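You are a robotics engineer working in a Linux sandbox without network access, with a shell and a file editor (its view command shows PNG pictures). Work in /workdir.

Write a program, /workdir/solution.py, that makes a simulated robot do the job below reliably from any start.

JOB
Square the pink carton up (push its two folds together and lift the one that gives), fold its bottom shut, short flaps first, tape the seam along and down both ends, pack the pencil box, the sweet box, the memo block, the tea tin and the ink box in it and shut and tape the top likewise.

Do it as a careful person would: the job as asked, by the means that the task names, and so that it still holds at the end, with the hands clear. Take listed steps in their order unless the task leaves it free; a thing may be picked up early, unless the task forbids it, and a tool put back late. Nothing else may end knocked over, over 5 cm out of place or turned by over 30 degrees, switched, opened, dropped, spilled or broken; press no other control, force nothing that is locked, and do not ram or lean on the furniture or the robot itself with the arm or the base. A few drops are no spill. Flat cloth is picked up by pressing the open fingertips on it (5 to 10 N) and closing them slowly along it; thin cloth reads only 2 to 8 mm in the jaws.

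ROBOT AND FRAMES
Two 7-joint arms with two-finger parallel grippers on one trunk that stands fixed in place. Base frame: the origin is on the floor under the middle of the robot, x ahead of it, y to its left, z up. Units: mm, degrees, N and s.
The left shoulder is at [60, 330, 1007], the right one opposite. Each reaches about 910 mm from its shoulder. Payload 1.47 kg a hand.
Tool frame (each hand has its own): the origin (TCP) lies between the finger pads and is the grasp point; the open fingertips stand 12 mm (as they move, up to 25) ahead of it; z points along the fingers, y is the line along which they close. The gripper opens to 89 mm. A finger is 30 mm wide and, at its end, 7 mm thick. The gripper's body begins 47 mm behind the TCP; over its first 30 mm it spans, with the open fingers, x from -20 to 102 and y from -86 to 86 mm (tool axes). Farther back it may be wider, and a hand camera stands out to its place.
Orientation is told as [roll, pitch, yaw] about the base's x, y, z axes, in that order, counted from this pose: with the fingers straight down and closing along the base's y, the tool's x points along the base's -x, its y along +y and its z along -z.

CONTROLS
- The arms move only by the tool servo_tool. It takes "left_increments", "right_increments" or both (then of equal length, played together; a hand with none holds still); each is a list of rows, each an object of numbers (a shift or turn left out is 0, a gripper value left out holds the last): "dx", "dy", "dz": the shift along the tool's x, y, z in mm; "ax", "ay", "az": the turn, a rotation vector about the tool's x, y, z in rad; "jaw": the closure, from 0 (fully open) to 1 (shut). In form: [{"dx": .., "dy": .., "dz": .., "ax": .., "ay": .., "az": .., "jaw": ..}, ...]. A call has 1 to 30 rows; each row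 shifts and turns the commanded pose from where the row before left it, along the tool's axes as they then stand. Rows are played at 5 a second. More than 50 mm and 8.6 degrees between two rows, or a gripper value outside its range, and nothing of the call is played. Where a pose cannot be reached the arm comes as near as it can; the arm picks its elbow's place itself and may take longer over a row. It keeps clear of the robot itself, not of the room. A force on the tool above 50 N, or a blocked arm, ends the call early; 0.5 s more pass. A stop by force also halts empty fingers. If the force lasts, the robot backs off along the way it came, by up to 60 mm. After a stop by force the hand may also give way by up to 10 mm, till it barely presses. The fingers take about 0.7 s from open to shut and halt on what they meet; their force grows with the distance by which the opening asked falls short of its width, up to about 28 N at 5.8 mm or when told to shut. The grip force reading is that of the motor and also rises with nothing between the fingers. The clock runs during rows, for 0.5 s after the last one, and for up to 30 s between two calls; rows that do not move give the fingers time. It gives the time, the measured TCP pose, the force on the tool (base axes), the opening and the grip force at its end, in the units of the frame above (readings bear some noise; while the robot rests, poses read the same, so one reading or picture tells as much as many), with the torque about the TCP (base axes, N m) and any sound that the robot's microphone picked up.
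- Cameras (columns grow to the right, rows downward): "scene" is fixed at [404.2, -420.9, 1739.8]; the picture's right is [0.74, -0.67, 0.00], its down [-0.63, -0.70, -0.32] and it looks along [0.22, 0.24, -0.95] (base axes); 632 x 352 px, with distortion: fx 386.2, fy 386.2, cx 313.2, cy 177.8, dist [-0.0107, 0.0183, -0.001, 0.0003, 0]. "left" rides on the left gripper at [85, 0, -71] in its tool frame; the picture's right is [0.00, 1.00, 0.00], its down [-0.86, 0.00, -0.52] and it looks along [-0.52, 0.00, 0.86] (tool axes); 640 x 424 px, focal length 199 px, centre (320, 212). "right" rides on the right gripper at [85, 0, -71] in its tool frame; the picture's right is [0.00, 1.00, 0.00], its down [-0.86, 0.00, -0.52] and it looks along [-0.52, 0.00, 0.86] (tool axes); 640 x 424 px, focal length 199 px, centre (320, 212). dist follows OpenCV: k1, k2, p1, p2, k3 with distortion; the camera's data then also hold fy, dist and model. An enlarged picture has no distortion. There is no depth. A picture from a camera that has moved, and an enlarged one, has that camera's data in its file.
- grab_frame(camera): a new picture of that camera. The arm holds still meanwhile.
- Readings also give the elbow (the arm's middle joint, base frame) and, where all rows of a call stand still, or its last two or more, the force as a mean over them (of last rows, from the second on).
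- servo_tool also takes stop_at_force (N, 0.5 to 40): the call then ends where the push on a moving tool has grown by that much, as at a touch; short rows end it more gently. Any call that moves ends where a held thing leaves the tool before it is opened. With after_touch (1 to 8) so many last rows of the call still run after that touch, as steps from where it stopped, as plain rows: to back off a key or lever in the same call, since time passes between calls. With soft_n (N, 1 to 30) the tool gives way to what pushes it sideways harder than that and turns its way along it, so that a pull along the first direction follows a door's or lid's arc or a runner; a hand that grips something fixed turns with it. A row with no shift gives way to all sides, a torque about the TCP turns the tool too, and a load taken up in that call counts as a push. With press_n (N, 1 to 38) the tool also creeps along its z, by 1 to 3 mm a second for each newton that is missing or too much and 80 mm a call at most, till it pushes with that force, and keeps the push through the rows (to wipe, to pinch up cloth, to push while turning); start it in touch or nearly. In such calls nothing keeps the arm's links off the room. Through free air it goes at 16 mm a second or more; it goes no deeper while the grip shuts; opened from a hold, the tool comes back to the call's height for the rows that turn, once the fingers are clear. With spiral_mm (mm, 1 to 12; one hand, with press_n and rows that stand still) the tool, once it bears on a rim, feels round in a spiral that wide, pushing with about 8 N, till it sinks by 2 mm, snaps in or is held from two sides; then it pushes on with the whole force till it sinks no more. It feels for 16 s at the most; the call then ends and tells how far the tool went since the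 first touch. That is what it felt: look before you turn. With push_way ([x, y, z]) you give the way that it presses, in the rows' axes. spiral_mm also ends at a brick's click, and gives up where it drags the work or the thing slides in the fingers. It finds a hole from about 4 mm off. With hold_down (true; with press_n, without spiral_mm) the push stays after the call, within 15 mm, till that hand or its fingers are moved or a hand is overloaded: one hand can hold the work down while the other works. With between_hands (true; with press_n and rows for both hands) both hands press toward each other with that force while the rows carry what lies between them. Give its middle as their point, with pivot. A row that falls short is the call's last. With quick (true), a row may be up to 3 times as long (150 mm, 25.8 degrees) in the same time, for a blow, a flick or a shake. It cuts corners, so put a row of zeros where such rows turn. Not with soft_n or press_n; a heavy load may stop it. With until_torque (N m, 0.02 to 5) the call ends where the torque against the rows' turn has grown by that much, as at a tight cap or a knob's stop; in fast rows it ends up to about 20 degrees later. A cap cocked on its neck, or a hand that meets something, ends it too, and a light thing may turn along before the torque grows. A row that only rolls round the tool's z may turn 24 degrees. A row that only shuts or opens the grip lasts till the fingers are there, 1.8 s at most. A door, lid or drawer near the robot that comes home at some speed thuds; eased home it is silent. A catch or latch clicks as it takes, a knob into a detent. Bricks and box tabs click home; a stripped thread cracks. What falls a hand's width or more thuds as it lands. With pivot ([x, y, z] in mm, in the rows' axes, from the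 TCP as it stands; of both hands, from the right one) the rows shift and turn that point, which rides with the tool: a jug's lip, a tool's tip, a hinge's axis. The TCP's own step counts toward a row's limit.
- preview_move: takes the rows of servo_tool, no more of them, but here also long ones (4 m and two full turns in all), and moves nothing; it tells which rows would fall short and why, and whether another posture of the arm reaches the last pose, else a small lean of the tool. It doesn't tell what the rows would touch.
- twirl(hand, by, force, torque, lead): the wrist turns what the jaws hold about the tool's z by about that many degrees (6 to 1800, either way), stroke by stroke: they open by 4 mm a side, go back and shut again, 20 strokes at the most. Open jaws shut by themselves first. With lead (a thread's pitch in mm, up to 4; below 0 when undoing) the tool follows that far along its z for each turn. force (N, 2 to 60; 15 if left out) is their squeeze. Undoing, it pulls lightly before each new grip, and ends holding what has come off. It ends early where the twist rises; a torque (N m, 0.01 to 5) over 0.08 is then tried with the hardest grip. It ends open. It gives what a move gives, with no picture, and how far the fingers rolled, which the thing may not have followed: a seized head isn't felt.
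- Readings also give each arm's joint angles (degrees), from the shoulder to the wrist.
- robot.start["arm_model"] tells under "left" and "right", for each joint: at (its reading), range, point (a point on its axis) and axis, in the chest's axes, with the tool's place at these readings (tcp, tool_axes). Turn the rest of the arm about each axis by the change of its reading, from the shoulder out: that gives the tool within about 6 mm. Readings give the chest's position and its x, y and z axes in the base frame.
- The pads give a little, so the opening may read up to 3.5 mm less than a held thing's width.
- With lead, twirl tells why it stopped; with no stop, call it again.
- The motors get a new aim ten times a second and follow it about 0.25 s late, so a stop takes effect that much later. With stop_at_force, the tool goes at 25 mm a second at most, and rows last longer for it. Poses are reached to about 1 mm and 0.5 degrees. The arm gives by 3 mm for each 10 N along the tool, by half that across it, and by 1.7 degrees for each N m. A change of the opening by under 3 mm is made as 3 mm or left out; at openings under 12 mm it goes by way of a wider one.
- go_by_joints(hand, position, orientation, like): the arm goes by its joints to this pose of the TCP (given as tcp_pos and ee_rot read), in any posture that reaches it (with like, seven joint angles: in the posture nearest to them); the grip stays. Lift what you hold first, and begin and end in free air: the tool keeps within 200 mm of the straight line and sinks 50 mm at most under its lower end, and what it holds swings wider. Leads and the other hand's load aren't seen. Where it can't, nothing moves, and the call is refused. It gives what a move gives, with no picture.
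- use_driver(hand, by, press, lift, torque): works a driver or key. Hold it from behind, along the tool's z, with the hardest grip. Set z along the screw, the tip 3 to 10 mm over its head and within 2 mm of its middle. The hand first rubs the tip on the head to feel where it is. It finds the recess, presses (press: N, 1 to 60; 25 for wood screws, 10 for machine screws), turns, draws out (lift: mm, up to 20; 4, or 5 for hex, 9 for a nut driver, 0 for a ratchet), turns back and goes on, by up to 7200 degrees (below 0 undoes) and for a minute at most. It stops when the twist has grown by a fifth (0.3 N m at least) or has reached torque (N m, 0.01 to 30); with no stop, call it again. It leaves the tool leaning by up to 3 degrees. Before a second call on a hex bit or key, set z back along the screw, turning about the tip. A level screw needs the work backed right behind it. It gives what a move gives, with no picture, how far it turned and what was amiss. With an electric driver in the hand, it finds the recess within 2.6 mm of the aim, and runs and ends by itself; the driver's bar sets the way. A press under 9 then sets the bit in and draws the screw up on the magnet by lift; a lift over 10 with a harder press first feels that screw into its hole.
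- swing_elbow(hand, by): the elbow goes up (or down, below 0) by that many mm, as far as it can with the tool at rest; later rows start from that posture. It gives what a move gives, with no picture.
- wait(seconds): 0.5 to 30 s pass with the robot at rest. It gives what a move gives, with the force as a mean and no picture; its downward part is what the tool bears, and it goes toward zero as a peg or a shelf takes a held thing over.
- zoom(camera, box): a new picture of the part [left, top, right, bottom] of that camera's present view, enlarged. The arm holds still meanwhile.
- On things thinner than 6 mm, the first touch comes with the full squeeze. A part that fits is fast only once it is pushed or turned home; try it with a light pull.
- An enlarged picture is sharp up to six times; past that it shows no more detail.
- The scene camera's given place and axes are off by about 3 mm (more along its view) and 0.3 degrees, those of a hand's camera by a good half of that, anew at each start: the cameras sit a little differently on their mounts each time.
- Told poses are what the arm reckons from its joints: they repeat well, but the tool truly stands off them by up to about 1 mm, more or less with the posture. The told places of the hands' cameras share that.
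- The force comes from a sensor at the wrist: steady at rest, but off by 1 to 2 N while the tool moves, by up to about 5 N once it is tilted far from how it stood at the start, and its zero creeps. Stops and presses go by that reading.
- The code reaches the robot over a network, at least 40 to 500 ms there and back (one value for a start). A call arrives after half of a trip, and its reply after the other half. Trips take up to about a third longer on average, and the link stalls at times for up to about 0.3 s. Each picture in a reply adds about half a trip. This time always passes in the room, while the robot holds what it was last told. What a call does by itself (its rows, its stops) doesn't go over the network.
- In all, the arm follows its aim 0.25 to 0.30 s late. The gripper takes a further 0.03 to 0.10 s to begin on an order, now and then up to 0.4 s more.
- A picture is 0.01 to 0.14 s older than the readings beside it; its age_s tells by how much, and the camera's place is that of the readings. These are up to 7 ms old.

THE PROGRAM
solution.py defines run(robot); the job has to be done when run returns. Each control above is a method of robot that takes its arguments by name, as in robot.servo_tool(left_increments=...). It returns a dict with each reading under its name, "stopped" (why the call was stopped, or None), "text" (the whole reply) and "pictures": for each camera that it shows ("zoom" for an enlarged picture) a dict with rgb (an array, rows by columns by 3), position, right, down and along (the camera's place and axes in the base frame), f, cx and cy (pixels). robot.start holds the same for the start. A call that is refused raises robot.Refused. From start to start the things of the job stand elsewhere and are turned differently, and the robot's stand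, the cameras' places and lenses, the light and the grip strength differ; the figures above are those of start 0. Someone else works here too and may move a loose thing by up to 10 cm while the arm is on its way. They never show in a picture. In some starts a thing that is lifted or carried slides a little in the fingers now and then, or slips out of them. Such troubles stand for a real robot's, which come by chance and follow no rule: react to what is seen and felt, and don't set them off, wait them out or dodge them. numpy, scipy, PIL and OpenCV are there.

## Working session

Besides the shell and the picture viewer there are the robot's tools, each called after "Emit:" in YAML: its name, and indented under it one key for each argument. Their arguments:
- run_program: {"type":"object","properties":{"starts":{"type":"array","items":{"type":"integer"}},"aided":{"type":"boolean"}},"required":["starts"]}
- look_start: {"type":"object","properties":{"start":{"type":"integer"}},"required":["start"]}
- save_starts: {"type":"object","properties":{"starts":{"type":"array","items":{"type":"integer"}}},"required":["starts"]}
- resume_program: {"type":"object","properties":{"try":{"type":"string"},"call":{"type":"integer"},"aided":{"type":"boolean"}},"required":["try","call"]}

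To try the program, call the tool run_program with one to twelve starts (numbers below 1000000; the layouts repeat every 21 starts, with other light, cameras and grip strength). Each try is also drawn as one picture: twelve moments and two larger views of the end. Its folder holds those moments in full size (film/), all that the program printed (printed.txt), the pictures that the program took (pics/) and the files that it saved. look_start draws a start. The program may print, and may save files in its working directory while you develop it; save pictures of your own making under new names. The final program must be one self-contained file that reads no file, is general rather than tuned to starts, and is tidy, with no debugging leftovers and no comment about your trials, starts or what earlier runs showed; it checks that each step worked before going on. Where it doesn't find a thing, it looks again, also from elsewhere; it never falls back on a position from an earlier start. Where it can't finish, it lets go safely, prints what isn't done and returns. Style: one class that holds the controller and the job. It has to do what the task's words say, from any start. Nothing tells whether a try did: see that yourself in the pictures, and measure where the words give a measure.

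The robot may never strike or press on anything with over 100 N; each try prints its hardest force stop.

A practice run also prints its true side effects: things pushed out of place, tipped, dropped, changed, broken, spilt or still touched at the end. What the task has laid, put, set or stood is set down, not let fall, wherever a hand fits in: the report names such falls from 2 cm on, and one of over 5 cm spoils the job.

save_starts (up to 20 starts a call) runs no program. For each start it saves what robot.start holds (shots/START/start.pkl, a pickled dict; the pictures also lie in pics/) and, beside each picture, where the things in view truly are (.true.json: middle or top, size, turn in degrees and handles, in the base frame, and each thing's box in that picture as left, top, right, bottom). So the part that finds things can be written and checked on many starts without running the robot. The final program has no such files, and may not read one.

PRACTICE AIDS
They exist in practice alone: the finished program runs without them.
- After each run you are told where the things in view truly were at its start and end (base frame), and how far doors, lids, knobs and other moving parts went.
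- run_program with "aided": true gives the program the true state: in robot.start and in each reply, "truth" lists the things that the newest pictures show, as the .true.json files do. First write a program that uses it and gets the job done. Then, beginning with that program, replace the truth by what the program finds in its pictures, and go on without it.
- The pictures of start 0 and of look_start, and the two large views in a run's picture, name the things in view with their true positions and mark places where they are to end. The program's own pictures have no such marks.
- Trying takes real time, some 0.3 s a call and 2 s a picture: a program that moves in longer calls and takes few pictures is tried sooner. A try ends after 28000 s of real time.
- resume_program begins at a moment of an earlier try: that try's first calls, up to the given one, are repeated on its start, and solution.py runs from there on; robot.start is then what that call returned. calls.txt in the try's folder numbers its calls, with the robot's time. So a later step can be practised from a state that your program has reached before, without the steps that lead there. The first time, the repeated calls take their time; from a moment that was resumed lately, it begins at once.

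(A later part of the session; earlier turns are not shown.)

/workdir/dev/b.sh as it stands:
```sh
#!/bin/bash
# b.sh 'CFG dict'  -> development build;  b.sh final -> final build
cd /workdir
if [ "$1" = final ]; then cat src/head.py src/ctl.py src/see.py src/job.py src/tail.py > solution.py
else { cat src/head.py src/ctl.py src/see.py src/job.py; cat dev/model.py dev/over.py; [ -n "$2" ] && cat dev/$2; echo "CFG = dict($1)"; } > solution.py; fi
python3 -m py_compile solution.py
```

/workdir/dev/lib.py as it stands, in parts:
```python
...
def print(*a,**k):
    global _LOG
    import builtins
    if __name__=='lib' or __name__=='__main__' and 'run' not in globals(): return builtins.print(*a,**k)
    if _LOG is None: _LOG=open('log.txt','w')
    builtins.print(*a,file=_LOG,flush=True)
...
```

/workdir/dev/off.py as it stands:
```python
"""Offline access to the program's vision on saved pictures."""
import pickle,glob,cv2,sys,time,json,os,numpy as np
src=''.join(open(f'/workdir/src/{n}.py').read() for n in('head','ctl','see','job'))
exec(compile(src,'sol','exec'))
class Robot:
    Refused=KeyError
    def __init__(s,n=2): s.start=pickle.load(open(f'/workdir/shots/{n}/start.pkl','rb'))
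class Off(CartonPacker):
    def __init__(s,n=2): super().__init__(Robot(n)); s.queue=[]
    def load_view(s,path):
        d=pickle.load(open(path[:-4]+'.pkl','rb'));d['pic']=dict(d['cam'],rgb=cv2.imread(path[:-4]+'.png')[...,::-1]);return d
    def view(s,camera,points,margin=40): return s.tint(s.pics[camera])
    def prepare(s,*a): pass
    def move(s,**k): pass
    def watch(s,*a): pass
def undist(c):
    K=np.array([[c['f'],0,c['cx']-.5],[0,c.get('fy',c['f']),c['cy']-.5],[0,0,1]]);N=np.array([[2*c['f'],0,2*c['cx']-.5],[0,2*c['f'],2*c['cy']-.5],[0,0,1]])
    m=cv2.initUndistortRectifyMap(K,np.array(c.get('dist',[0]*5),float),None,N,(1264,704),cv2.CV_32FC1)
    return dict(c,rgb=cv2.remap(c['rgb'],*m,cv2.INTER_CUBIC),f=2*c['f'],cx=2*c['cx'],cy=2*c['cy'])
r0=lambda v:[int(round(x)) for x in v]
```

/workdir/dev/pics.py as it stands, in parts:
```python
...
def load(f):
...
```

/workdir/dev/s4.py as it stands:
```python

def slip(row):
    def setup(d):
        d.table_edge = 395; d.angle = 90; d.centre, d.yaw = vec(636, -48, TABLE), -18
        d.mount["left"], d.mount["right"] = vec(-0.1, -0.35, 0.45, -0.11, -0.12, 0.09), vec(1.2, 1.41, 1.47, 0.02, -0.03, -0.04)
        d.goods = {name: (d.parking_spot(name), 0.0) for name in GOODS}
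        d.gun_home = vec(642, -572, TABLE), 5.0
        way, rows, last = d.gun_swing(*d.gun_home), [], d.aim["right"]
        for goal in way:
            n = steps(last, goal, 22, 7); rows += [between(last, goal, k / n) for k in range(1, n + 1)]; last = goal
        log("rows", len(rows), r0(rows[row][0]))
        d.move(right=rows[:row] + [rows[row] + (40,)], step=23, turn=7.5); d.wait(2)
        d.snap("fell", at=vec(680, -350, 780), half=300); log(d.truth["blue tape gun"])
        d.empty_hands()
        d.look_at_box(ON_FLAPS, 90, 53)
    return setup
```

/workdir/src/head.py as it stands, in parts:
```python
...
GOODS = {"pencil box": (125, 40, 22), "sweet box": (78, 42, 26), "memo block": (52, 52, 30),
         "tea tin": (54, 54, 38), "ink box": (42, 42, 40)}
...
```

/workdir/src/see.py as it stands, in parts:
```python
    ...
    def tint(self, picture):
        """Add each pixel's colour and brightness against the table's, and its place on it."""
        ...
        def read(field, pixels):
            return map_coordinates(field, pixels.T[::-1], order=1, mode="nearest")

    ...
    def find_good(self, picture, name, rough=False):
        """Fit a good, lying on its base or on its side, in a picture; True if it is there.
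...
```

```bash
cd /workdir; grep -v "None None" runs/061_start51/log.txt | grep -vE "find_gun:|prepare:|back_off|     k|press_roller|go_to_rest|rise" | cut -c1-150 | head -60
```

```text
rows 26 [648, -407, 980]
190 t446 setup:2090 R L[-1, 1, 14] R[0, -1, -2] w63/40
191 t448 setup:2090 w L[-2, 1, 14] R[0, -1, -1] w63/40
  > 01fell front[613, -122, 866] yaw-19 tilt90 in[637, -49, 911] tube91 B[l100 r90 f90 b90] T[l0 b0] 
{'name': 'blue tape gun', 'centre': [647.0, -392.0, 877.0], 'size': [307.0, 125.0, 58.0], 'yaw': 151.0, 'tilt': 90, 'foot_top_z': [713.0, 1041.0], 'ha
196 t452 let_go:1124 L L[1, 0, 5] R[0, -1, -1] w75/41
200 t459 let_go:1124 R L[1, 0, -1] R[0, -1, -2] w74/53
219 t489 lead_gun:1529 R L[1, 0, -1] R[0, 0, 0] w74/89
220 t492 lead_gun:1530 R L[0, 0, -1] R[0, 0, 0] w74/89
221 t494 lead_gun:1530 R L[0, 0, -1] R[1, -1, 0] w74/58
222 t498 lead_gun:1531 R L[0, 0, 0] R[-1, -1, -3] w74/58
223 t500 lead_gun:1532 R L[1, 0, 0] R[-1, -1, 0] w74/88
224 t502 lead_gun:1534 R L[0, 0, 0] R[-2, -1, 1] w74/88
  > v012_find_gun_r ([760, -476], 137, 1) e[-1, 1]0.6
227 t512 lead_gun:1529 R L[1, 0, 0] R[0, -1, 0] w74/55
228 t515 lead_gun:1530 R L[1, 0, 0] R[0, 0, 0] w74/55
229 t517 lead_gun:1530 R L[1, 0, 0] R[0, 0, 0] w74/22
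230 t523 lead_gun:1531 R L[1, 0, 0] R[-1, 0, 2] w74/22
231 t527 lead_gun:1531 R L[1, 0, 0] R[-1, 0, 0] w74/22
232 t528 lead_gun:1532 R L[1, 0, 0] R[0, -1, 0] w74/55
233 t531 lead_gun:1534 R L[1, 0, 0] R[0, -1, 0] w74/55
  > v013_find_gun_r ([640, -571], 6, 1) e[-1, 2]-0.2
238 t544 watch:825 LR L[1, 0, 0] R[0, -1, 0] w88/89
  > v016_look_at_box_r [635, -44] -20 [90, 54, 90, 52] e[2, 1]-1.7 B[l100 r88 f53 b53] T[l-0 f1 b1]  q0.93
== STAGE 7 tape the bottom after call 241 centre [635, -44] yaw -20
243 t550 tilt_offset:1647 R L[1, 0, -1] R[0, -1, 0] w88/89
244 t553 tilt_offset:1647 R L[0, 0, 0] R[0, -2, -1] w88/89
245 t558 run_tape:1695 L L[1, 0, 0] R[0, -2, -1] w80/89
246 t560 close_in:1234 L L[1, 0, 0] R[0, -2, -1] w80/89
248 t564 run_tape:1697 L L[-1, 0, 12] R[0, -2, -1] w63/89
  > v018_find_gun_r ([640, -570], 6, 1) e[-1, 3]-0.2
251 t570 take_gun:1593 R L[-1, 0, 12] R[1, -1, -1] w63/89
  > v019_sight_gun_r ([639, -570], 6, 1) e[-2, 3]-0.5
253 t572 take_gun:1601 R L[-1, 0, 12] R[1, -1, -1] w63/49
254 t575 take_gun:1602 R L[-1, 0, 12] R[1, -1, -1] w63/49
255 t577 take_gun:1602 R L[-1, 0, 12] R[0, -2, 1] w63/22
  > v020_sight_grip_r [43.2  3.3 42.4] true handle [0, 0, -1] centre [0, 0, -2]
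257 t583 take_gun:1607 R L[-1, 0, 12] R[0, -1, -4] w63/22
  > v021_sight_grip_r [43.1  4.  42.2] true handle [0, 1, -1] centre [0, 0, -2]
259 t587 run_tape:1702 LR L[0, 0, 12] R[0, -1, -5] w63/22
  > v022_sight_grip_r [43.8  3.4 42.4] true handle [0, 0, -1] centre [0, 0, -2]
268 t600 run_tape:1710 R L[-1, 0, 12] R[5, -3, -2] w64/22 | heard: rip
273 t608 run_tape:1715 L L[1, 0, -1] R[0, -2, -3] w62/22 STOP row 3 (left hand): the held thing left the tool; the commanded pose is
274 t611 run_tape:1715 LR L[0, 0, 0] R[0, -1, 2] w62/22
275 t614 run_tape:1716 L L[-2, 1, 14] R[0, -1, 2] w63/22
308 t666 run_tape:1730 R L[1, 0, 14] R[-6, 1, -4] w63/22 | heard: snap
309 t667 run_tape:1731 R L[1, 0, 14] R[1, -1, -5] w63/22
310 t671 run_tape:1732 R L[0, 0, 14] R[-1, -1, -5] w63/22
  > v023_sight_grip_r [43.3  4.  43. ] true handle [0, 1, -1] centre [0, -1, -3]
312 t678 return_gun:1623 R L[1, 0, 2] R[1, -1, -1] w62/0 STOP row 28 (right hand): the held thing left the tool; the commanded pose 
  at tape:1748 run_tape:1733 return_gun:1623 move:353
  > 24fail front[615, -121, 866] yaw-18 tilt90 in[639, -48, 911] tube90 B[l100 r90 f90 b90] T[l-0 r0 f1 b1] 
  !! Attempt 1 to tape the bottom failed: a held thing slipped out
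317 t681 let_go:1124 L L[0, 0, 0] R[1, -1, -1] w74/0
321 t687 let_go:1124 R L[0, 0, 0] R[1, -1, -1] w74/12
  > v025_find_gun_r ([599, -486], -1, 1) e[-1, 3]0.3
329 t704 lead_gun:1529 R L[1, 0, 0] R[0, -1, 0] w74/56
330 t707 lead_gun:1530 R L[1, 0, 0] R[0, -1, 0] w74/56
331 t708 lead_gun:1530 R L[1, 0, 0] R[2, -2, 0] w74/22
332 t715 lead_gun:1531 R L[1, 0, 0] R[-1, -1, 0] w74/22
```

```bash
cd /workdir
cp -r src dev/src_061; cat dev/vg.py; cat dev/vc.py | head -30
```

```text
# vg.py [names] : find goods in all saved pictures, report misses
exec(open('/workdir/dev/pics.py').read())
from multiprocessing import Pool
only=[n for n in GOODS if len(sys.argv)<2 or n[:3] in sys.argv[1:]]
def one(f):
    r=load(f); out=[]
    if not r or r[1]=='shot_l': return out
    d,kind,pic,T,names=r; p=None
    for name in names:
        t=T.get(name)
        if name not in only or not t or not (visible(pic,t) or kind=='sight_' and t['centre'][2]<770): continue
        p=p or d.tint(pic); ok=d.find_good(p,name); c=vec(*t['centre'][:2],TABLE)
        e=np.linalg.norm(d.goods[name][0]-c) if ok else 0
        side=ok and d.size[name]!=GOODS[name] and t['tilt']<10
        ye=abs(wrap(d.goods[name][1]-t['yaw'],90))*(name!='tea tin') if ok else 0
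        lim=4 if kind=='sight_' else 20 if kind=='shot_s' else 12
        out.append((kind,name[:3],f.replace('/workdir/runs/','').split('_'+kind)[0],ok,ok and(e>lim or side or ye>lim),e,ye,side))
    return out
with Pool(2) as pool: R=[x for r in pool.map(one,sources(),8) for x in r]
for k in sorted({r[:2] for r in R}):
    S=[r for r in R if r[:2]==k]; print(*k,len(S),'miss',sum(not r[3] for r in S),'bad',sum(r[4] for r in S),f'{np.mean([r[5] for r in S if r[3] and not r[4]]):.1f}',end='; ')
print();print(*[f"{r[2]}:{r[1]}:"+('miss' if not r[3] else f'{r[5]:.0f}/{r[6]:.0f}'+'side'*r[7]) for r in R if r[4] or not r[3] and r[0]!='survey'])
# vc.py [every] [pattern]: refit the standing carton in saved pictures
exec(open('/workdir/dev/off.py').read())
from multiprocessing import Pool
def one(f):
    k=int(os.path.basename(f)[1:4]); fs=[(glob.glob(f'{os.path.dirname(f)}/v{k+i:03d}_look_at_box*.png') or [None])[0] for i in range(3)]
    if None in fs: return None
    o=Off(); D=[o.load_view(g) for g in fs]; x=D[0]; T=D[2]['truth']; a=x['args']
    if 'pink carton' not in T: return None
    o.pics={{'s':'scene','l':'left','r':'right'}[g[-5]]:y['pic'] for g,y in zip(fs,D)}
    o.centre,o.yaw,o.table_edge=x['centre'],x['yaw'],x['edge']; Q=[]; fit=o.fit
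    def spy(*b): r=fit(*b); Q.append(r[1]); return r
    o.fit=spy; tag=f[14:].split('_look')[0]
    try: ang=o.look_at_box(a['level'],a['short'],a['long'])
    except RuntimeError: return tag,max(Q),99,99,99,False
    t=T['pink carton']; front=vec(*t['centre'][:2],TABLE); yaw=o.yaw+wrap(t['yaw']-o.yaw,180); n=heading(yaw+90); c=front+HALF_WIDE*n*np.sign(n@(o.centre-front))
    end='bottom' if a['level']>100 else 'top'; tr=[T.get(f'pink carton {w} {end} flap',{}).get('now',np.nan) for w in('left','right','front','back')]
    fe=np.nan_to_num(np.r_[np.sort(ang[::2])-np.minimum(np.sort(tr[:2]),90),np.sort(ang[1::2])-np.sort(tr[2:])])
    return tag,Q[-1],np.linalg.norm(o.centre-c),o.yaw-yaw,np.abs(fe).max(),o.still_there()
fs=[f for f in sorted(glob.glob(f'/workdir/runs/{sys.argv[2] if len(sys.argv)>2 else "04[1-9]"}*/v*look_at_box_s.png'))][::int(sys.argv[1]) if len(sys.argv)>1 else 1]
with Pool(2) as pool: R=[r for r in pool.map(one,fs) if r]
A=np.array([r[1:] for r in R],float); print(len(R),'q',np.percentile(A[:,0],[0,5,50]).round(2),'pos',np.percentile(A[:,1],[50,95,100]).round(1),'yaw',np.percentile(abs(A[:,2]),[50,95,100]).round(1),'flap',np.percentile(A[:,3],[50,95,100]).round(),'moved',(A[:,4]==0).sum())
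print(*[f'{r[0]}:q{r[1]:.2f},{r[2]:.0f}mm,{r[3]:.0f},f{r[4]:.0f}'+',moved'*(not r[5]) for r in R if r[1]<.66 or r[2]>6 or abs(r[3])>4 or r[4]>20 or not r[5]][:30])
```

Emit:
save_starts:
  starts: [60,61,62,63,64,66,67,68,69,70,71,72,73,74,75,76,77,78,79,80]

```text
shots/60: start.pkl, pics/000_scene.true.json, pics/000_right.true.json, pics/000_left.true.json
shots/61: start.pkl, pics/000_scene.true.json, pics/000_right.true.json, pics/000_left.true.json
shots/62: start.pkl, pics/000_scene.true.json, pics/000_right.true.json, pics/000_left.true.json
shots/63: start.pkl, pics/000_scene.true.json, pics/000_right.true.json, pics/000_left.true.json
shots/64: start.pkl, pics/000_scene.true.json, pics/000_right.true.json, pics/000_left.true.json
shots/66: start.pkl, pics/000_scene.true.json, pics/000_right.true.json, pics/000_left.true.json
shots/67: start.pkl, pics/000_scene.true.json, pics/000_right.true.json, pics/000_left.true.json
shots/68: start.pkl, pics/000_scene.true.json, pics/000_right.true.json, pics/000_left.true.json
shots/69: start.pkl, pics/000_scene.true.json, pics/000_right.true.json, pics/000_left.true.json
shots/70: start.pkl, pics/000_scene.true.json, pics/000_right.true.json, pics/000_left.true.json
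shots/71: start.pkl, pics/000_scene.true.json, pics/000_right.true.json, pics/000_left.true.json
shots/72: start.pkl, pics/000_scene.true.json, pics/000_right.true.json, pics/000_left.true.json
shots/73: start.pkl, pics/000_scene.true.json, pics/000_right.true.json, pics/000_left.true.json
shots/74: start.pkl, pics/000_scene.true.json, pics/000_right.true.json, pics/000_left.true.json
shots/75: start.pkl, pics/000_scene.true.json, pics/000_right.true.json, pics/000_left.true.json
shots/76: start.pkl, pics/000_scene.true.json, pics/000_right.true.json, pics/000_left.true.json
shots/77: start.pkl, pics/000_scene.true.json, pics/000_right.true.json, pics/000_left.true.json
shots/78: start.pkl, pics/000_scene.true.json, pics/000_right.true.json, pics/000_left.true.json
shots/79: start.pkl, pics/000_scene.true.json, pics/000_right.true.json, pics/000_left.true.json
shots/80: start.pkl, pics/000_scene.true.json, pics/000_right.true.json, pics/000_left.true.json
```

Emit:
save_starts:
  starts: [81,82,83,84,85,86,87,88,89,90,91,92,93,94,95,96,97,98,99,100]

```text
shots/81: start.pkl, pics/000_scene.true.json, pics/000_right.true.json, pics/000_left.true.json
shots/82: start.pkl, pics/000_scene.true.json, pics/000_right.true.json, pics/000_left.true.json
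shots/83: start.pkl, pics/000_scene.true.json, pics/000_right.true.json, pics/000_left.true.json
shots/84: start.pkl, pics/000_scene.true.json, pics/000_right.true.json, pics/000_left.true.json
shots/85: start.pkl, pics/000_scene.true.json, pics/000_right.true.json, pics/000_left.true.json
shots/86: start.pkl, pics/000_scene.true.json, pics/000_right.true.json, pics/000_left.true.json
shots/87: start.pkl, pics/000_scene.true.json, pics/000_right.true.json, pics/000_left.true.json
shots/88: start.pkl, pics/000_scene.true.json, pics/000_right.true.json, pics/000_left.true.json
shots/89: start.pkl, pics/000_scene.true.json, pics/000_right.true.json, pics/000_left.true.json
shots/90: start.pkl, pics/000_scene.true.json, pics/000_right.true.json, pics/000_left.true.json
shots/91: start.pkl, pics/000_scene.true.json, pics/000_right.true.json, pics/000_left.true.json
shots/92: start.pkl, pics/000_scene.true.json, pics/000_right.true.json, pics/000_left.true.json
shots/93: start.pkl, pics/000_scene.true.json, pics/000_right.true.json, pics/000_left.true.json
shots/94: start.pkl, pics/000_scene.true.json, pics/000_right.true.json, pics/000_left.true.json
shots/95: start.pkl, pics/000_scene.true.json, pics/000_right.true.json, pics/000_left.true.json
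shots/96: start.pkl, pics/000_scene.true.json, pics/000_right.true.json, pics/000_left.true.json
shots/97: start.pkl, pics/000_scene.true.json, pics/000_right.true.json, pics/000_left.true.json
shots/98: start.pkl, pics/000_scene.true.json, pics/000_right.true.json, pics/000_left.true.json
shots/99: start.pkl, pics/000_scene.true.json, pics/000_right.true.json, pics/000_left.true.json
shots/100: start.pkl, pics/000_scene.true.json, pics/000_right.true.json, pics/000_left.true.json
```

Emit:
save_starts:
  starts: [101,102,103,104,105,106,107,108,109,110,111,112,113,114,115,116,117,118,119,120]

```text
shots/101: start.pkl, pics/000_scene.true.json, pics/000_right.true.json, pics/000_left.true.json
shots/102: start.pkl, pics/000_scene.true.json, pics/000_right.true.json, pics/000_left.true.json
shots/103: start.pkl, pics/000_scene.true.json, pics/000_right.true.json, pics/000_left.true.json
shots/104: start.pkl, pics/000_scene.true.json, pics/000_right.true.json, pics/000_left.true.json
shots/105: start.pkl, pics/000_scene.true.json, pics/000_right.true.json, pics/000_left.true.json
shots/106: start.pkl, pics/000_scene.true.json, pics/000_right.true.json, pics/000_left.true.json
shots/107: start.pkl, pics/000_scene.true.json, pics/000_right.true.json, pics/000_left.true.json
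shots/108: start.pkl, pics/000_scene.true.json, pics/000_right.true.json, pics/000_left.true.json
shots/109: start.pkl, pics/000_scene.true.json, pics/000_right.true.json, pics/000_left.true.json
shots/110: start.pkl, pics/000_scene.true.json, pics/000_right.true.json, pics/000_left.true.json
shots/111: start.pkl, pics/000_scene.true.json, pics/000_right.true.json, pics/000_left.true.json
shots/112: start.pkl, pics/000_scene.true.json, pics/000_right.true.json, pics/000_left.true.json
shots/113: start.pkl, pics/000_scene.true.json, pics/000_right.true.json, pics/000_left.true.json
shots/114: start.pkl, pics/000_scene.true.json, pics/000_right.true.json, pics/000_left.true.json
shots/115: start.pkl, pics/000_scene.true.json, pics/000_right.true.json, pics/000_left.true.json
shots/116: start.pkl, pics/000_scene.true.json, pics/000_right.true.json, pics/000_left.true.json
shots/117: start.pkl, pics/000_scene.true.json, pics/000_right.true.json, pics/000_left.true.json
shots/118: start.pkl, pics/000_scene.true.json, pics/000_right.true.json, pics/000_left.true.json
shots/119: start.pkl, pics/000_scene.true.json, pics/000_right.true.json, pics/000_left.true.json
shots/120: start.pkl, pics/000_scene.true.json, pics/000_right.true.json, pics/000_left.true.json
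```

```bash
cd /workdir; cat > dev/t_light.py <<'E'
exec(open('/workdir/dev/off.py').read())
from multiprocessing import Pool
def one(n):
    s=Off(n); P=s.robot.start['pictures']; T={t['name']:t for c in('scene','left','right') for t in (lambda j: j if isinstance(j,list) else j.get('things',j))(json.load(open(f'/workdir/shots/{n}/pics/000_{c}.true.json')))}
    o=[]; s.table_edge=[345,395,485,445,350,445,345,310,340,395,455,345,445,500,440,245,395,445,485,350,400][n%21]
    s.pics={c:undist(P[c]) if c=='scene' else P[c] for c in P}
    for c in P:
        p=s.tint(s.pics[c]); f=p['floor']; m=(abs(f[...,0]-680)<150)&(f[...,1]>-600)&(f[...,1]<s.table_edge-20)
        rgb=p['rgb'][m]; o.append((np.median(rgb,axis=0).astype(int),(rgb.min(axis=1)>245).mean(),(rgb.max(axis=1)>250).mean()))
    bad=[]; p=s.tint(s.pics['scene'])
    for name in GOODS:
        if name in T:
            ok=s.find_good(p,name)
            e=ok and np.linalg.norm(s.goods[name][0][:2]-T[name]['centre'][:2])
            if ok and e>20: bad.append(f'{name[:3]}{e:.0f}')
    return n,o,bad
with Pool(2) as pool: R=pool.map(one,[n for n in range(121) if n!=65])
for i,c in enumerate(('scene','left','right')):
    print(c,'white',*[f"{n}:{o[i][1]:.2f}" for n,o,_ in sorted(R,key=lambda r:-r[1][i][1])[:7]])
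    print(c,'sat',*[f"{n}:{o[i][2]:.2f}" for n,o,_ in sorted(R,key=lambda r:-r[1][i][2])[:9]])
    print(c,'dark',*[f"{n}:{o[i][0][1]}" for n,o,_ in sorted(R,key=lambda r:r[1][i][0][1])[:6]])
    k=lambda r:r[1][i][0][0]/r[1][i][0][2]; S=sorted(R,key=k); print(c,'r/b',*[f"{r[0]}:{k(r):.2f}" for r in S[:4]+S[-4:]])
print([(n,b) for n,_,b in R if b])
E
timeout 560 python3 dev/t_light.py
```

```text
scene white 76:0.19 86:0.14 112:0.11 23:0.10 69:0.06 50:0.05 64:0.04
scene sat 117:0.76 76:0.51 119:0.48 26:0.45 22:0.38 115:0.31 93:0.31 86:0.28 64:0.26
scene dark 56:109 28:119 72:123 57:124 75:125 79:127
scene r/b 67:1.08 24:1.11 12:1.15 53:1.16 111:1.57 91:1.61 3:1.66 116:1.68
left white 94:0.13 106:0.08 108:0.04 28:0.02 53:0.02 1:0.02 64:0.02
left sat 108:0.62 23:0.62 52:0.48 1:0.42 113:0.41 44:0.39 94:0.37 90:0.26 41:0.26
left dark 47:122 67:123 79:126 7:127 33:127 81:127
left r/b 30:1.16 51:1.17 106:1.18 50:1.18 42:1.55 85:1.55 91:1.55 103:1.57
right white 91:0.14 86:0.11 94:0.06 88:0.05 68:0.05 112:0.04 46:0.03
right sat 91:0.80 117:0.72 68:0.62 119:0.58 88:0.51 42:0.47 6:0.46 22:0.43 94:0.38
right dark 98:122 74:126 8:127 28:127 79:131 56:132
right r/b 106:1.13 112:1.15 69:1.17 92:1.18 61:1.54 47:1.57 111:1.59 103:1.65
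[(117, ['mem178'])]
```

```bash
cd /workdir; dev/b.sh ''
```

```text
(no output)
```

Emit:
run_program:
  starts: [68,76,86,112,117,91,94,108,106,119,103,23]
  aided: true

```text
start 68: the program ran to its end; ended at 1376 s after 607 calls; force stops 0; side effects: none; picture: runs/065_start68/film.png
truly, at the start (base frame, mm): pencil box middle [823.0, 70.0, 751.0], turned -22.0 degrees; pink carton inside top [619.0, -125.0, 818.0], turned -98.0 degrees; sweet box middle [894.0, 170.0, 753.0], turned -131.0 degrees; memo block middle [646.0, 22.0, 755.0], turned -178.0 degrees; tea tin middle [589.0, 110.0, 759.0], turned 145.0 degrees; ink box middle [687.0, 217.0, 760.0], turned 55.0 degrees; pink carton back bottom flap middle [554.0, -268.0, 751.0], turned to 0.0 degrees (shut 90.0, open 0.0); pink carton front bottom flap middle [575.0, -119.0, 742.0], turned to 0.0 degrees (shut 90.0, open 0.0); pink carton left bottom flap middle [583.0, -90.0, 748.0], turned to 0.0 degrees (shut 90.0, open 0.0); pink carton back wall middle [641.0, -280.0, 751.0], turned to 178.0 degrees (shut 90.0, open 0.0); pink carton left wall middle [667.0, -102.0, 748.0], turned to 2.0 degrees (shut 90.0, open 0.0)
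truly, at the end (base frame, mm): pink carton middle [612.0, -121.0, 792.0], turned 165.0 degrees; pink carton back top flap middle [645.0, -10.0, 843.0], turned to 90.3 degrees (shut 90.0, open 0.0); pink carton front top flap middle [622.0, -84.0, 843.0], turned to 90.2 degrees (shut 90.0, open 0.0); pink carton right top flap middle [567.0, -30.0, 839.0], turned to 90.0 degrees (shut 90.0, open 0.0); pink carton back wall middle [655.0, 26.0, 792.0], turned to 89.2 degrees (shut 90.0, open 0.0); pink carton left top flap middle [700.0, -65.0, 839.0], turned to 90.0 degrees (shut 90.0, open 0.0); pink carton right wall middle [530.0, -19.0, 792.0], turned to 90.8 degrees (shut 90.0, open 0.0); pink carton left wall middle [736.0, -76.0, 792.0], turned to 90.8 degrees (shut 90.0, open 0.0); blue tape gun middle [684.0, -543.0, 769.0], turned 11.0 degrees
truly, parts that move: pink carton back bottom flap turns from 90 (shut) to 0 (open) degrees: 0 at the start, 0 to 90.3 on the way, 90 at the end; pink carton front bottom flap turns from 90 (shut) to 0 (open) degrees: 0 at the start, 0 to 90.3 on the way, 90 at the end; pink carton left bottom flap turns from 90 (shut) to 0 (open) degrees: 0 at the start, 0 to 164.2 on the way, 89.7 at the end; pink carton back wall turns from 90 (shut) to 0 (open) degrees: 178 at the start, 45 to 178 on the way, 89.2 at the end; pink carton left wall turns from 90 (shut) to 0 (open) degrees: 2 at the start, 2 to 135 on the way, 90.8 at the end; pink carton back top flap turns from 90 (shut) to 0 (open) degrees: 0 at the start, -72.6 to 90.3 on the way, 90.3 at the end; pink carton front top flap turns from 90 (shut) to 0 (open) degrees: 0 at the start, -74.5 to 90.3 on the way, 90.2 at the end; pink carton left top flap turns from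 90 (shut) to 0 (open) degrees: 0 at the start, 0 to 143.5 on the way, 90 at the end
Attempt 1 to move the goods aside failed: the fingers met something

start 76: the program ran to its end; ended at 1311 s after 624 calls; force stops 0; side effects: none; picture: runs/065_start76/film.png
truly, at the start (base frame, mm): pencil box middle [816.0, 11.0, 751.0], turned 86.0 degrees; pink carton inside top [570.0, -98.0, 818.0], turned -92.0 degrees; sweet box middle [600.0, 65.0, 753.0], turned 147.0 degrees; memo block middle [704.0, 58.0, 755.0], turned -66.0 degrees; tea tin middle [613.0, 305.0, 759.0], turned -143.0 degrees; ink box middle [559.0, 164.0, 760.0], turned -171.0 degrees; pink carton back wall middle [610.0, -249.0, 751.0], turned to 178.0 degrees (shut 90.0, open 0.0); pink carton back bottom flap middle [521.0, -246.0, 751.0], turned to 0.0 degrees (shut 90.0, open 0.0); pink carton back top flap middle [698.0, -252.0, 751.0], turned to 0.0 degrees (shut 90.0, open 0.0); blue tape gun middle [689.0, -463.0, 769.0], turned 5.0 degrees; pink carton front bottom flap middle [526.0, -96.0, 742.0], turned to 0.0 degrees (shut 90.0, open 0.0); pink carton left wall middle [615.0, -69.0, 748.0], turned to 2.0 degrees (shut 90.0, open 0.0); pink carton left bottom flap middle [531.0, -67.0, 748.0], turned to 0.0 degrees (shut 90.0, open 0.0); pink carton front top flap middle [703.0, -102.0, 742.0], turned to 0.0 degrees (shut 90.0, open 0.0); pink carton left top flap middle [700.0, -72.0, 748.0], turned to 0.0 degrees (shut 90.0, open 0.0)
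truly, at the end (base frame, mm): pink carton middle [601.0, -132.0, 792.0], turned 163.0 degrees; pink carton back top flap middle [639.0, -23.0, 843.0], turned to 90.3 degrees (shut 90.0, open 0.0); pink carton front top flap middle [612.0, -95.0, 843.0], turned to 90.2 degrees (shut 90.0, open 0.0); pink carton right top flap middle [559.0, -40.0, 839.0], turned to 90.0 degrees (shut 90.0, open 0.0); pink carton back wall middle [650.0, 14.0, 792.0], turned to 88.4 degrees (shut 90.0, open 0.0); pink carton left top flap middle [691.0, -78.0, 839.0], turned to 90.0 degrees (shut 90.0, open 0.0); pink carton right wall middle [523.0, -27.0, 792.0], turned to 91.6 degrees (shut 90.0, open 0.0); blue tape gun middle [694.0, -465.0, 769.0], turned 4.0 degrees; pink carton left wall middle [727.0, -90.0, 792.0], turned to 91.6 degrees (shut 90.0, open 0.0)
truly, parts that move: pink carton back wall turns from 90 (shut) to 0 (open) degrees: 178 at the start, 45 to 178 on the way, 88.4 at the end; pink carton back bottom flap turns from 90 (shut) to 0 (open) degrees: 0 at the start, 0 to 90.3 on the way, 90 at the end; pink carton back top flap turns from 90 (shut) to 0 (open) degrees: 0 at the start, -74.5 to 90.3 on the way, 90.3 at the end; pink carton front bottom flap turns from 90 (shut) to 0 (open) degrees: 0 at the start, 0 to 90.4 on the way, 90 at the end; pink carton left wall turns from 90 (shut) to 0 (open) degrees: 2 at the start, 2 to 92.6 on the way, 91.6 at the end; pink carton left bottom flap turns from 90 (shut) to 0 (open) degrees: 0 at the start, 0 to 149.3 on the way, 89.7 at the end; pink carton front top flap turns from 90 (shut) to 0 (open) degrees: 0 at the start, -72.8 to 90.3 on the way, 90.2 at the end; pink carton left top flap turns from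 90 (shut) to 0 (open) degrees: 0 at the start, 0 to 143.5 on the way, 90 at the end
Attempt 1 to move the goods aside failed: the memo block was missed

start 86: the program ran to its end; ended at 1220 s after 561 calls; force stops 0; side effects: none; picture: runs/065_start86/film.png
truly, at the start (base frame, mm): pink carton middle [630.0, -36.0, 742.0], turned -84.0 degrees; pencil box middle [842.0, 185.0, 751.0], turned 14.0 degrees; pink carton inside top [586.0, -41.0, 818.0], turned -84.0 degrees; sweet box middle [531.0, 186.0, 753.0], turned 8.0 degrees; memo block middle [824.0, 79.0, 755.0], turned -78.0 degrees; tea tin middle [704.0, 294.0, 759.0], turned -9.0 degrees; ink box middle [801.0, 277.0, 760.0], turned -114.0 degrees; pink carton front bottom flap middle [542.0, -46.0, 742.0], turned to 0.0 degrees (shut 90.0, open 0.0); pink carton left bottom flap middle [543.0, -16.0, 748.0], turned to 0.0 degrees (shut 90.0, open 0.0); pink carton back bottom flap middle [558.0, -195.0, 751.0], turned to 0.0 degrees (shut 90.0, open 0.0); pink carton left wall middle [627.0, -6.0, 748.0], turned to 2.0 degrees (shut 90.0, open 0.0); pink carton back wall middle [647.0, -185.0, 751.0], turned to 178.0 degrees (shut 90.0, open 0.0); pink carton left top flap middle [711.0, 3.0, 748.0], turned to 0.0 degrees (shut 90.0, open 0.0); pink carton front top flap middle [719.0, -27.0, 742.0], turned to 0.0 degrees (shut 90.0, open 0.0); pink carton back top flap middle [735.0, -176.0, 751.0], turned to 0.0 degrees (shut 90.0, open 0.0)
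truly, at the end (base frame, mm): pink carton middle [611.0, -125.0, 792.0], turned 165.0 degrees; pink carton back top flap middle [640.0, -13.0, 843.0], turned to 90.3 degrees (shut 90.0, open 0.0); pink carton front top flap middle [621.0, -88.0, 843.0], turned to 90.2 degrees (shut 90.0, open 0.0); pink carton right top flap middle [564.0, -32.0, 839.0], turned to 90.0 degrees (shut 90.0, open 0.0); pink carton back wall middle [650.0, 24.0, 792.0], turned to 90.4 degrees (shut 90.0, open 0.0); pink carton left top flap middle [697.0, -68.0, 839.0], turned to 90.0 degrees (shut 90.0, open 0.0); pink carton right wall middle [527.0, -23.0, 792.0], turned to 89.6 degrees (shut 90.0, open 0.0); blue tape gun middle [694.0, -465.0, 769.0], turned 4.0 degrees; pink carton left wall middle [734.0, -78.0, 792.0], turned to 89.6 degrees (shut 90.0, open 0.0)
truly, parts that move: pink carton front bottom flap turns from 90 (shut) to 0 (open) degrees: 0 at the start, 0 to 90.4 on the way, 90 at the end; pink carton left bottom flap turns from 90 (shut) to 0 (open) degrees: 0 at the start, 0 to 151.6 on the way, 89.7 at the end; pink carton back bottom flap turns from 90 (shut) to 0 (open) degrees: 0 at the start, 0 to 90.4 on the way, 90 at the end; pink carton left wall turns from 90 (shut) to 0 (open) degrees: 2 at the start, 2 to 135 on the way, 89.6 at the end; pink carton back wall turns from 90 (shut) to 0 (open) degrees: 178 at the start, 45 to 178 on the way, 90.4 at the end; pink carton left top flap turns from 90 (shut) to 0 (open) degrees: 0 at the start, 0 to 143.5 on the way, 90 at the end; pink carton front top flap turns from 90 (shut) to 0 (open) degrees: 0 at the start, -74.7 to 90.3 on the way, 90.2 at the end; pink carton back top flap turns from 90 (shut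) to 0 (open) degrees: 0 at the start, -75.7 to 90.3 on the way, 90.3 at the end

start 112: the program ran to its end; ended at 1340 s after 610 calls; force stops 0; side effects: none; picture: runs/065_start112/film.png
truly, at the start (base frame, mm): pink carton middle [667.0, -148.0, 742.0], turned -88.0 degrees; pencil box middle [769.0, 140.0, 751.0], turned -76.0 degrees; pink carton inside top [622.0, -149.0, 818.0], turned -88.0 degrees; sweet box middle [584.0, 42.0, 753.0], turned 152.0 degrees; memo block middle [712.0, 270.0, 755.0], turned -30.0 degrees; tea tin middle [596.0, 161.0, 759.0], turned -148.0 degrees; ink box middle [684.0, 148.0, 760.0], turned -116.0 degrees; pink carton back bottom flap middle [582.0, -301.0, 751.0], turned to 0.0 degrees (shut 90.0, open 0.0); pink carton front bottom flap middle [578.0, -151.0, 742.0], turned to 0.0 degrees (shut 90.0, open 0.0); pink carton back wall middle [671.0, -298.0, 751.0], turned to 178.0 degrees (shut 90.0, open 0.0); pink carton left bottom flap middle [581.0, -120.0, 748.0], turned to 0.0 degrees (shut 90.0, open 0.0); pink carton left wall middle [666.0, -118.0, 748.0], turned to 2.0 degrees (shut 90.0, open 0.0); pink carton back top flap middle [760.0, -295.0, 751.0], turned to 0.0 degrees (shut 90.0, open 0.0); blue tape gun middle [668.0, -523.0, 769.0], turned 2.0 degrees; pink carton front top flap middle [755.0, -145.0, 742.0], turned to 0.0 degrees (shut 90.0, open 0.0); pink carton left top flap middle [751.0, -115.0, 748.0], turned to 0.0 degrees (shut 90.0, open 0.0)
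truly, at the end (base frame, mm): pink carton middle [609.0, -123.0, 792.0], turned 164.0 degrees; pink carton back top flap middle [646.0, -13.0, 843.0], turned to 90.3 degrees (shut 90.0, open 0.0); pink carton front top flap middle [620.0, -86.0, 843.0], turned to 90.2 degrees (shut 90.0, open 0.0); pink carton right top flap middle [567.0, -31.0, 839.0], turned to 90.0 degrees (shut 90.0, open 0.0); pink carton back wall middle [657.0, 23.0, 792.0], turned to 88.5 degrees (shut 90.0, open 0.0); pink carton left top flap middle [699.0, -68.0, 839.0], turned to 90.0 degrees (shut 90.0, open 0.0); pink carton right wall middle [531.0, -20.0, 792.0], turned to 91.5 degrees (shut 90.0, open 0.0); pink carton left wall middle [736.0, -80.0, 792.0], turned to 91.5 degrees (shut 90.0, open 0.0); blue tape gun middle [676.0, -516.0, 769.0], turned 2.0 degrees
truly, parts that move: pink carton back bottom flap turns from 90 (shut) to 0 (open) degrees: 0 at the start, 0 to 90.3 on the way, 90 at the end; pink carton front bottom flap turns from 90 (shut) to 0 (open) degrees: 0 at the start, 0 to 90.4 on the way, 90 at the end; pink carton back wall turns from 90 (shut) to 0 (open) degrees: 178 at the start, 45 to 178 on the way, 88.5 at the end; pink carton left bottom flap turns from 90 (shut) to 0 (open) degrees: 0 at the start, 0 to 150.3 on the way, 89.7 at the end; pink carton left wall turns from 90 (shut) to 0 (open) degrees: 2 at the start, 2 to 135 on the way, 91.5 at the end; pink carton back top flap turns from 90 (shut) to 0 (open) degrees: 0 at the start, -74.3 to 90.3 on the way, 90.3 at the end; pink carton front top flap turns from 90 (shut) to 0 (open) degrees: 0 at the start, -71.8 to 90.3 on the way, 90.2 at the end; pink carton left top flap turns from 90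 (shut) to 0 (open) degrees: 0 at the start, 0 to 143.5 on the way, 90 at the end
Attempt 1 to pack the tea tin failed: a held thing slipped out

start 117: the program ran to its end; ended at 318 s after 231 calls; force stops 0; side effects: none; picture: runs/065_start117/film.png
truly, at the start (base frame, mm): pink carton middle [631.0, -117.0, 742.0], turned -85.0 degrees; pencil box middle [862.0, -8.0, 751.0], turned 156.0 degrees; pink carton inside top [587.0, -120.0, 818.0], turned -85.0 degrees; sweet box middle [764.0, 194.0, 753.0], turned 32.0 degrees; memo block middle [673.0, 91.0, 755.0], turned -102.0 degrees; tea tin middle [565.0, 73.0, 759.0], turned 63.0 degrees; ink box middle [530.0, 203.0, 760.0], turned -95.0 degrees; pink carton back bottom flap middle [556.0, -274.0, 751.0], turned to 0.0 degrees (shut 90.0, open 0.0); pink carton front bottom flap middle [543.0, -124.0, 742.0], turned to 0.0 degrees (shut 90.0, open 0.0); pink carton left bottom flap middle [544.0, -94.0, 748.0], turned to 0.0 degrees (shut 90.0, open 0.0); pink carton back wall middle [644.0, -266.0, 751.0], turned to 178.0 degrees (shut 90.0, open 0.0); pink carton left wall middle [629.0, -87.0, 748.0], turned to 2.0 degrees (shut 90.0, open 0.0); pink carton left top flap middle [713.0, -79.0, 748.0], turned to 0.0 degrees (shut 90.0, open 0.0)
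truly, at the end (base frame, mm): pink carton middle [631.0, -117.0, 742.0], turned -85.0 degrees; pencil box middle [862.0, -8.0, 751.0], turned 156.0 degrees; pink carton inside top [587.0, -120.0, 818.0], turned -85.0 degrees; sweet box middle [645.0, 194.0, 753.0], turned 32.0 degrees; memo block middle [673.0, 91.0, 755.0], turned -102.0 degrees; tea tin middle [714.0, 318.0, 759.0], turned 44.0 degrees; ink box middle [562.0, 317.0, 760.0], turned 180.0 degrees; blue tape gun middle [677.0, -471.0, 769.0], turned 23.0 degrees; pink carton back wall middle [644.0, -266.0, 751.0], turned to 178.0 degrees (shut 90.0, open 0.0); pink carton back bottom flap middle [556.0, -274.0, 751.0], turned to 0.0 degrees (shut 90.0, open 0.0); pink carton back top flap middle [733.0, -258.0, 751.0], turned to 0.0 degrees (shut 90.0, open 0.0); pink carton left wall middle [629.0, -87.0, 748.0], turned to 2.0 degrees (shut 90.0, open 0.0); pink carton left top flap middle [713.0, -79.0, 748.0], turned to 0.0 degrees (shut 90.0, open 0.0); pink carton left bottom flap middle [544.0, -94.0, 748.0], turned to 0.0 degrees (shut 90.0, open 0.0); pink carton front bottom flap middle [543.0, -124.0, 742.0], turned to 0.0 degrees (shut 90.0, open 0.0); pink carton front top flap middle [720.0, -109.0, 742.0], turned to 0.0 degrees (shut 90.0, open 0.0)
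truly, parts that move: pink carton back bottom flap turns from 90 (shut) to 0 (open) degrees: 0 at the start, 0 to 0 on the way, 0 at the end; pink carton front bottom flap turns from 90 (shut) to 0 (open) degrees: 0 at the start, 0 to 0 on the way, 0 at the end; pink carton left bottom flap turns from 90 (shut) to 0 (open) degrees: 0 at the start, 0 to 0 on the way, 0 at the end; pink carton back wall turns from 90 (shut) to 0 (open) degrees: 178 at the start, 178 to 178 on the way, 178 at the end; pink carton left wall turns from 90 (shut) to 0 (open) degrees: 2 at the start, 2 to 2 on the way, 2 at the end; pink carton left top flap turns from 90 (shut) to 0 (open) degrees: 0 at the start, 0 to 0 on the way, 0 at the end; pink carton back top flap turns from 90 (shut) to 0 (open) degrees: 0 at the start, 0 to 0 on the way, 0 at the end; pink carton front top flap turns from 90 (shut) to 0 (open) degrees: 0 at the start, 0 to 0 on the way, 0 at the end
Attempt 1 to move the goods aside failed: the pencil box was not found
Attempt 2 to move the goods aside failed: the sweet box is not seen
Attempt 3 to move the goods aside failed: the sweet box is not seen
Attempt 4 to move the goods aside failed: the memo block was not found
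Attempt 5 to move the goods aside failed: the memo block was not found
Attempt 6 to move the goods aside failed: the memo block was not found
Attempt 7 to move the goods aside failed: the fingers met something
Not done: move the goods aside; open the carton; square the carton up; stand it bottom up; fold the bottom's short flaps; fold the bottom's long flaps; tape the bottom; tip it on one end; stand it upright; bend the long top flaps out; pack the pencil box; push the pencil box aside; pack the sweet box; push the sweet box aside; pack the memo block; push the memo block aside; pack the tea tin; pack the ink box; fold the top's short flaps; fold the top's long flaps; tape the top

start 91: the program ran to its end; ended at 1551 s after 744 calls; force stops 0; side effects: none; picture: runs/065_start91/film.png
truly, at the start (base frame, mm): pink carton middle [667.0, -148.0, 742.0], turned -88.0 degrees; pencil box middle [769.0, 140.0, 751.0], turned -76.0 degrees; pink carton inside top [622.0, -149.0, 818.0], turned -88.0 degrees; sweet box middle [584.0, 42.0, 753.0], turned 152.0 degrees; memo block middle [712.0, 270.0, 755.0], turned -30.0 degrees; tea tin middle [596.0, 161.0, 759.0], turned -148.0 degrees; ink box middle [684.0, 148.0, 760.0], turned -116.0 degrees; pink carton back bottom flap middle [582.0, -301.0, 751.0], turned to 0.0 degrees (shut 90.0, open 0.0); pink carton right bottom flap middle [587.0, -331.0, 744.0], turned to -0.0 degrees (shut 90.0, open 0.0); pink carton back wall middle [671.0, -298.0, 751.0], turned to 178.0 degrees (shut 90.0, open 0.0); pink carton right wall middle [672.0, -328.0, 744.0], turned to 2.0 degrees (shut 90.0, open 0.0); pink carton front bottom flap middle [578.0, -151.0, 742.0], turned to 0.0 degrees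 (shut 90.0, open 0.0); pink carton left bottom flap middle [581.0, -120.0, 748.0], turned to 0.0 degrees (shut 90.0, open 0.0); pink carton back top flap middle [760.0, -295.0, 751.0], turned to 0.0 degrees (shut 90.0, open 0.0); pink carton right top flap middle [757.0, -326.0, 744.0], turned to -0.0 degrees (shut 90.0, open 0.0); blue tape gun middle [668.0, -523.0, 769.0], turned 2.0 degrees
truly, at the end (base frame, mm): pink carton middle [606.0, -125.0, 792.0], turned 164.0 degrees; pink carton back top flap middle [642.0, -15.0, 843.0], turned to 90.3 degrees (shut 90.0, open 0.0); pink carton front top flap middle [617.0, -88.0, 843.0], turned to 90.2 degrees (shut 90.0, open 0.0); pink carton right top flap middle [563.0, -33.0, 839.0], turned to 90.0 degrees (shut 90.0, open 0.0); pink carton back wall middle [653.0, 21.0, 792.0], turned to 88.8 degrees (shut 90.0, open 0.0); pink carton left top flap middle [696.0, -70.0, 839.0], turned to 90.0 degrees (shut 90.0, open 0.0); pink carton right wall middle [527.0, -22.0, 792.0], turned to 91.2 degrees (shut 90.0, open 0.0); pink carton left wall middle [732.0, -82.0, 792.0], turned to 91.2 degrees (shut 90.0, open 0.0); blue tape gun middle [673.0, -518.0, 769.0], turned 2.0 degrees
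truly, parts that move: pink carton back bottom flap turns from 90 (shut) to 0 (open) degrees: 0 at the start, 0 to 90.4 on the way, 90 at the end; pink carton right bottom flap turns from 90 (shut) to 0 (open) degrees: -0 at the start, -0 to 158 on the way, 89.7 at the end; pink carton back wall turns from 90 (shut) to 0 (open) degrees: 178 at the start, 45 to 178 on the way, 88.8 at the end; pink carton right wall turns from 90 (shut) to 0 (open) degrees: 2 at the start, 2 to 135 on the way, 91.2 at the end; pink carton front bottom flap turns from 90 (shut) to 0 (open) degrees: 0 at the start, 0 to 90.5 on the way, 90 at the end; pink carton left bottom flap turns from 90 (shut) to 0 (open) degrees: 0 at the start, 0 to 147.7 on the way, 89.7 at the end; pink carton back top flap turns from 90 (shut) to 0 (open) degrees: 0 at the start, -75.8 to 90.3 on the way, 90.3 at the end; pink carton right top flap turns from 90 (shut) to 0 (open) degrees: -0 at the start, -0 to 147.6 on the way, 90 at the end
Attempt 1 to move the goods aside failed: the pencil box is not seen
Attempt 2 to move the goods aside failed: the pencil box is not seen
Attempt 3 to move the goods aside failed: the pencil box is not seen
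Attempt 1 to pack the pencil box failed: the pencil box is not seen
Attempt 2 to pack the pencil box failed: the pencil box is not seen
Attempt 3 to pack the pencil box failed: the pencil box is not seen
Attempt 1 to push the pencil box aside failed: the flap was missed
Attempt 1 to tape the top failed: the tape does not lie as it should

start 94: the program ran to its end; ended at 1377 s after 622 calls; force stops 0; side effects: none; picture: runs/065_start94/film.png
truly, at the start (base frame, mm): pink carton middle [639.0, -139.0, 742.0], turned -71.0 degrees; pencil box middle [593.0, 47.0, 751.0], turned -17.0 degrees; pink carton inside top [597.0, -153.0, 818.0], turned -71.0 degrees; sweet box middle [875.0, 203.0, 753.0], turned -69.0 degrees; memo block middle [630.0, 274.0, 755.0], turned 1.0 degrees; tea tin middle [746.0, 57.0, 759.0], turned -67.0 degrees; ink box middle [731.0, 189.0, 760.0], turned -140.0 degrees; pink carton back bottom flap middle [603.0, -309.0, 751.0], turned to 0.0 degrees (shut 90.0, open 0.0); pink carton front bottom flap middle [555.0, -167.0, 742.0], turned to 0.0 degrees (shut 90.0, open 0.0); pink carton left bottom flap middle [549.0, -137.0, 748.0], turned to 0.0 degrees (shut 90.0, open 0.0); pink carton back wall middle [687.0, -281.0, 751.0], turned to 178.0 degrees (shut 90.0, open 0.0); pink carton left wall middle [630.0, -110.0, 748.0], turned to 2.0 degrees (shut 90.0, open 0.0); pink carton back top flap middle [771.0, -252.0, 751.0], turned to 0.0 degrees (shut 90.0, open 0.0); pink carton front top flap middle [723.0, -110.0, 742.0], turned to 0.0 degrees (shut 90.0, open 0.0); pink carton left top flap middle [710.0, -83.0, 748.0], turned to 0.0 degrees (shut 90.0, open 0.0); blue tape gun middle [703.0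, -553.0, 769.0], turned -19.0 degrees
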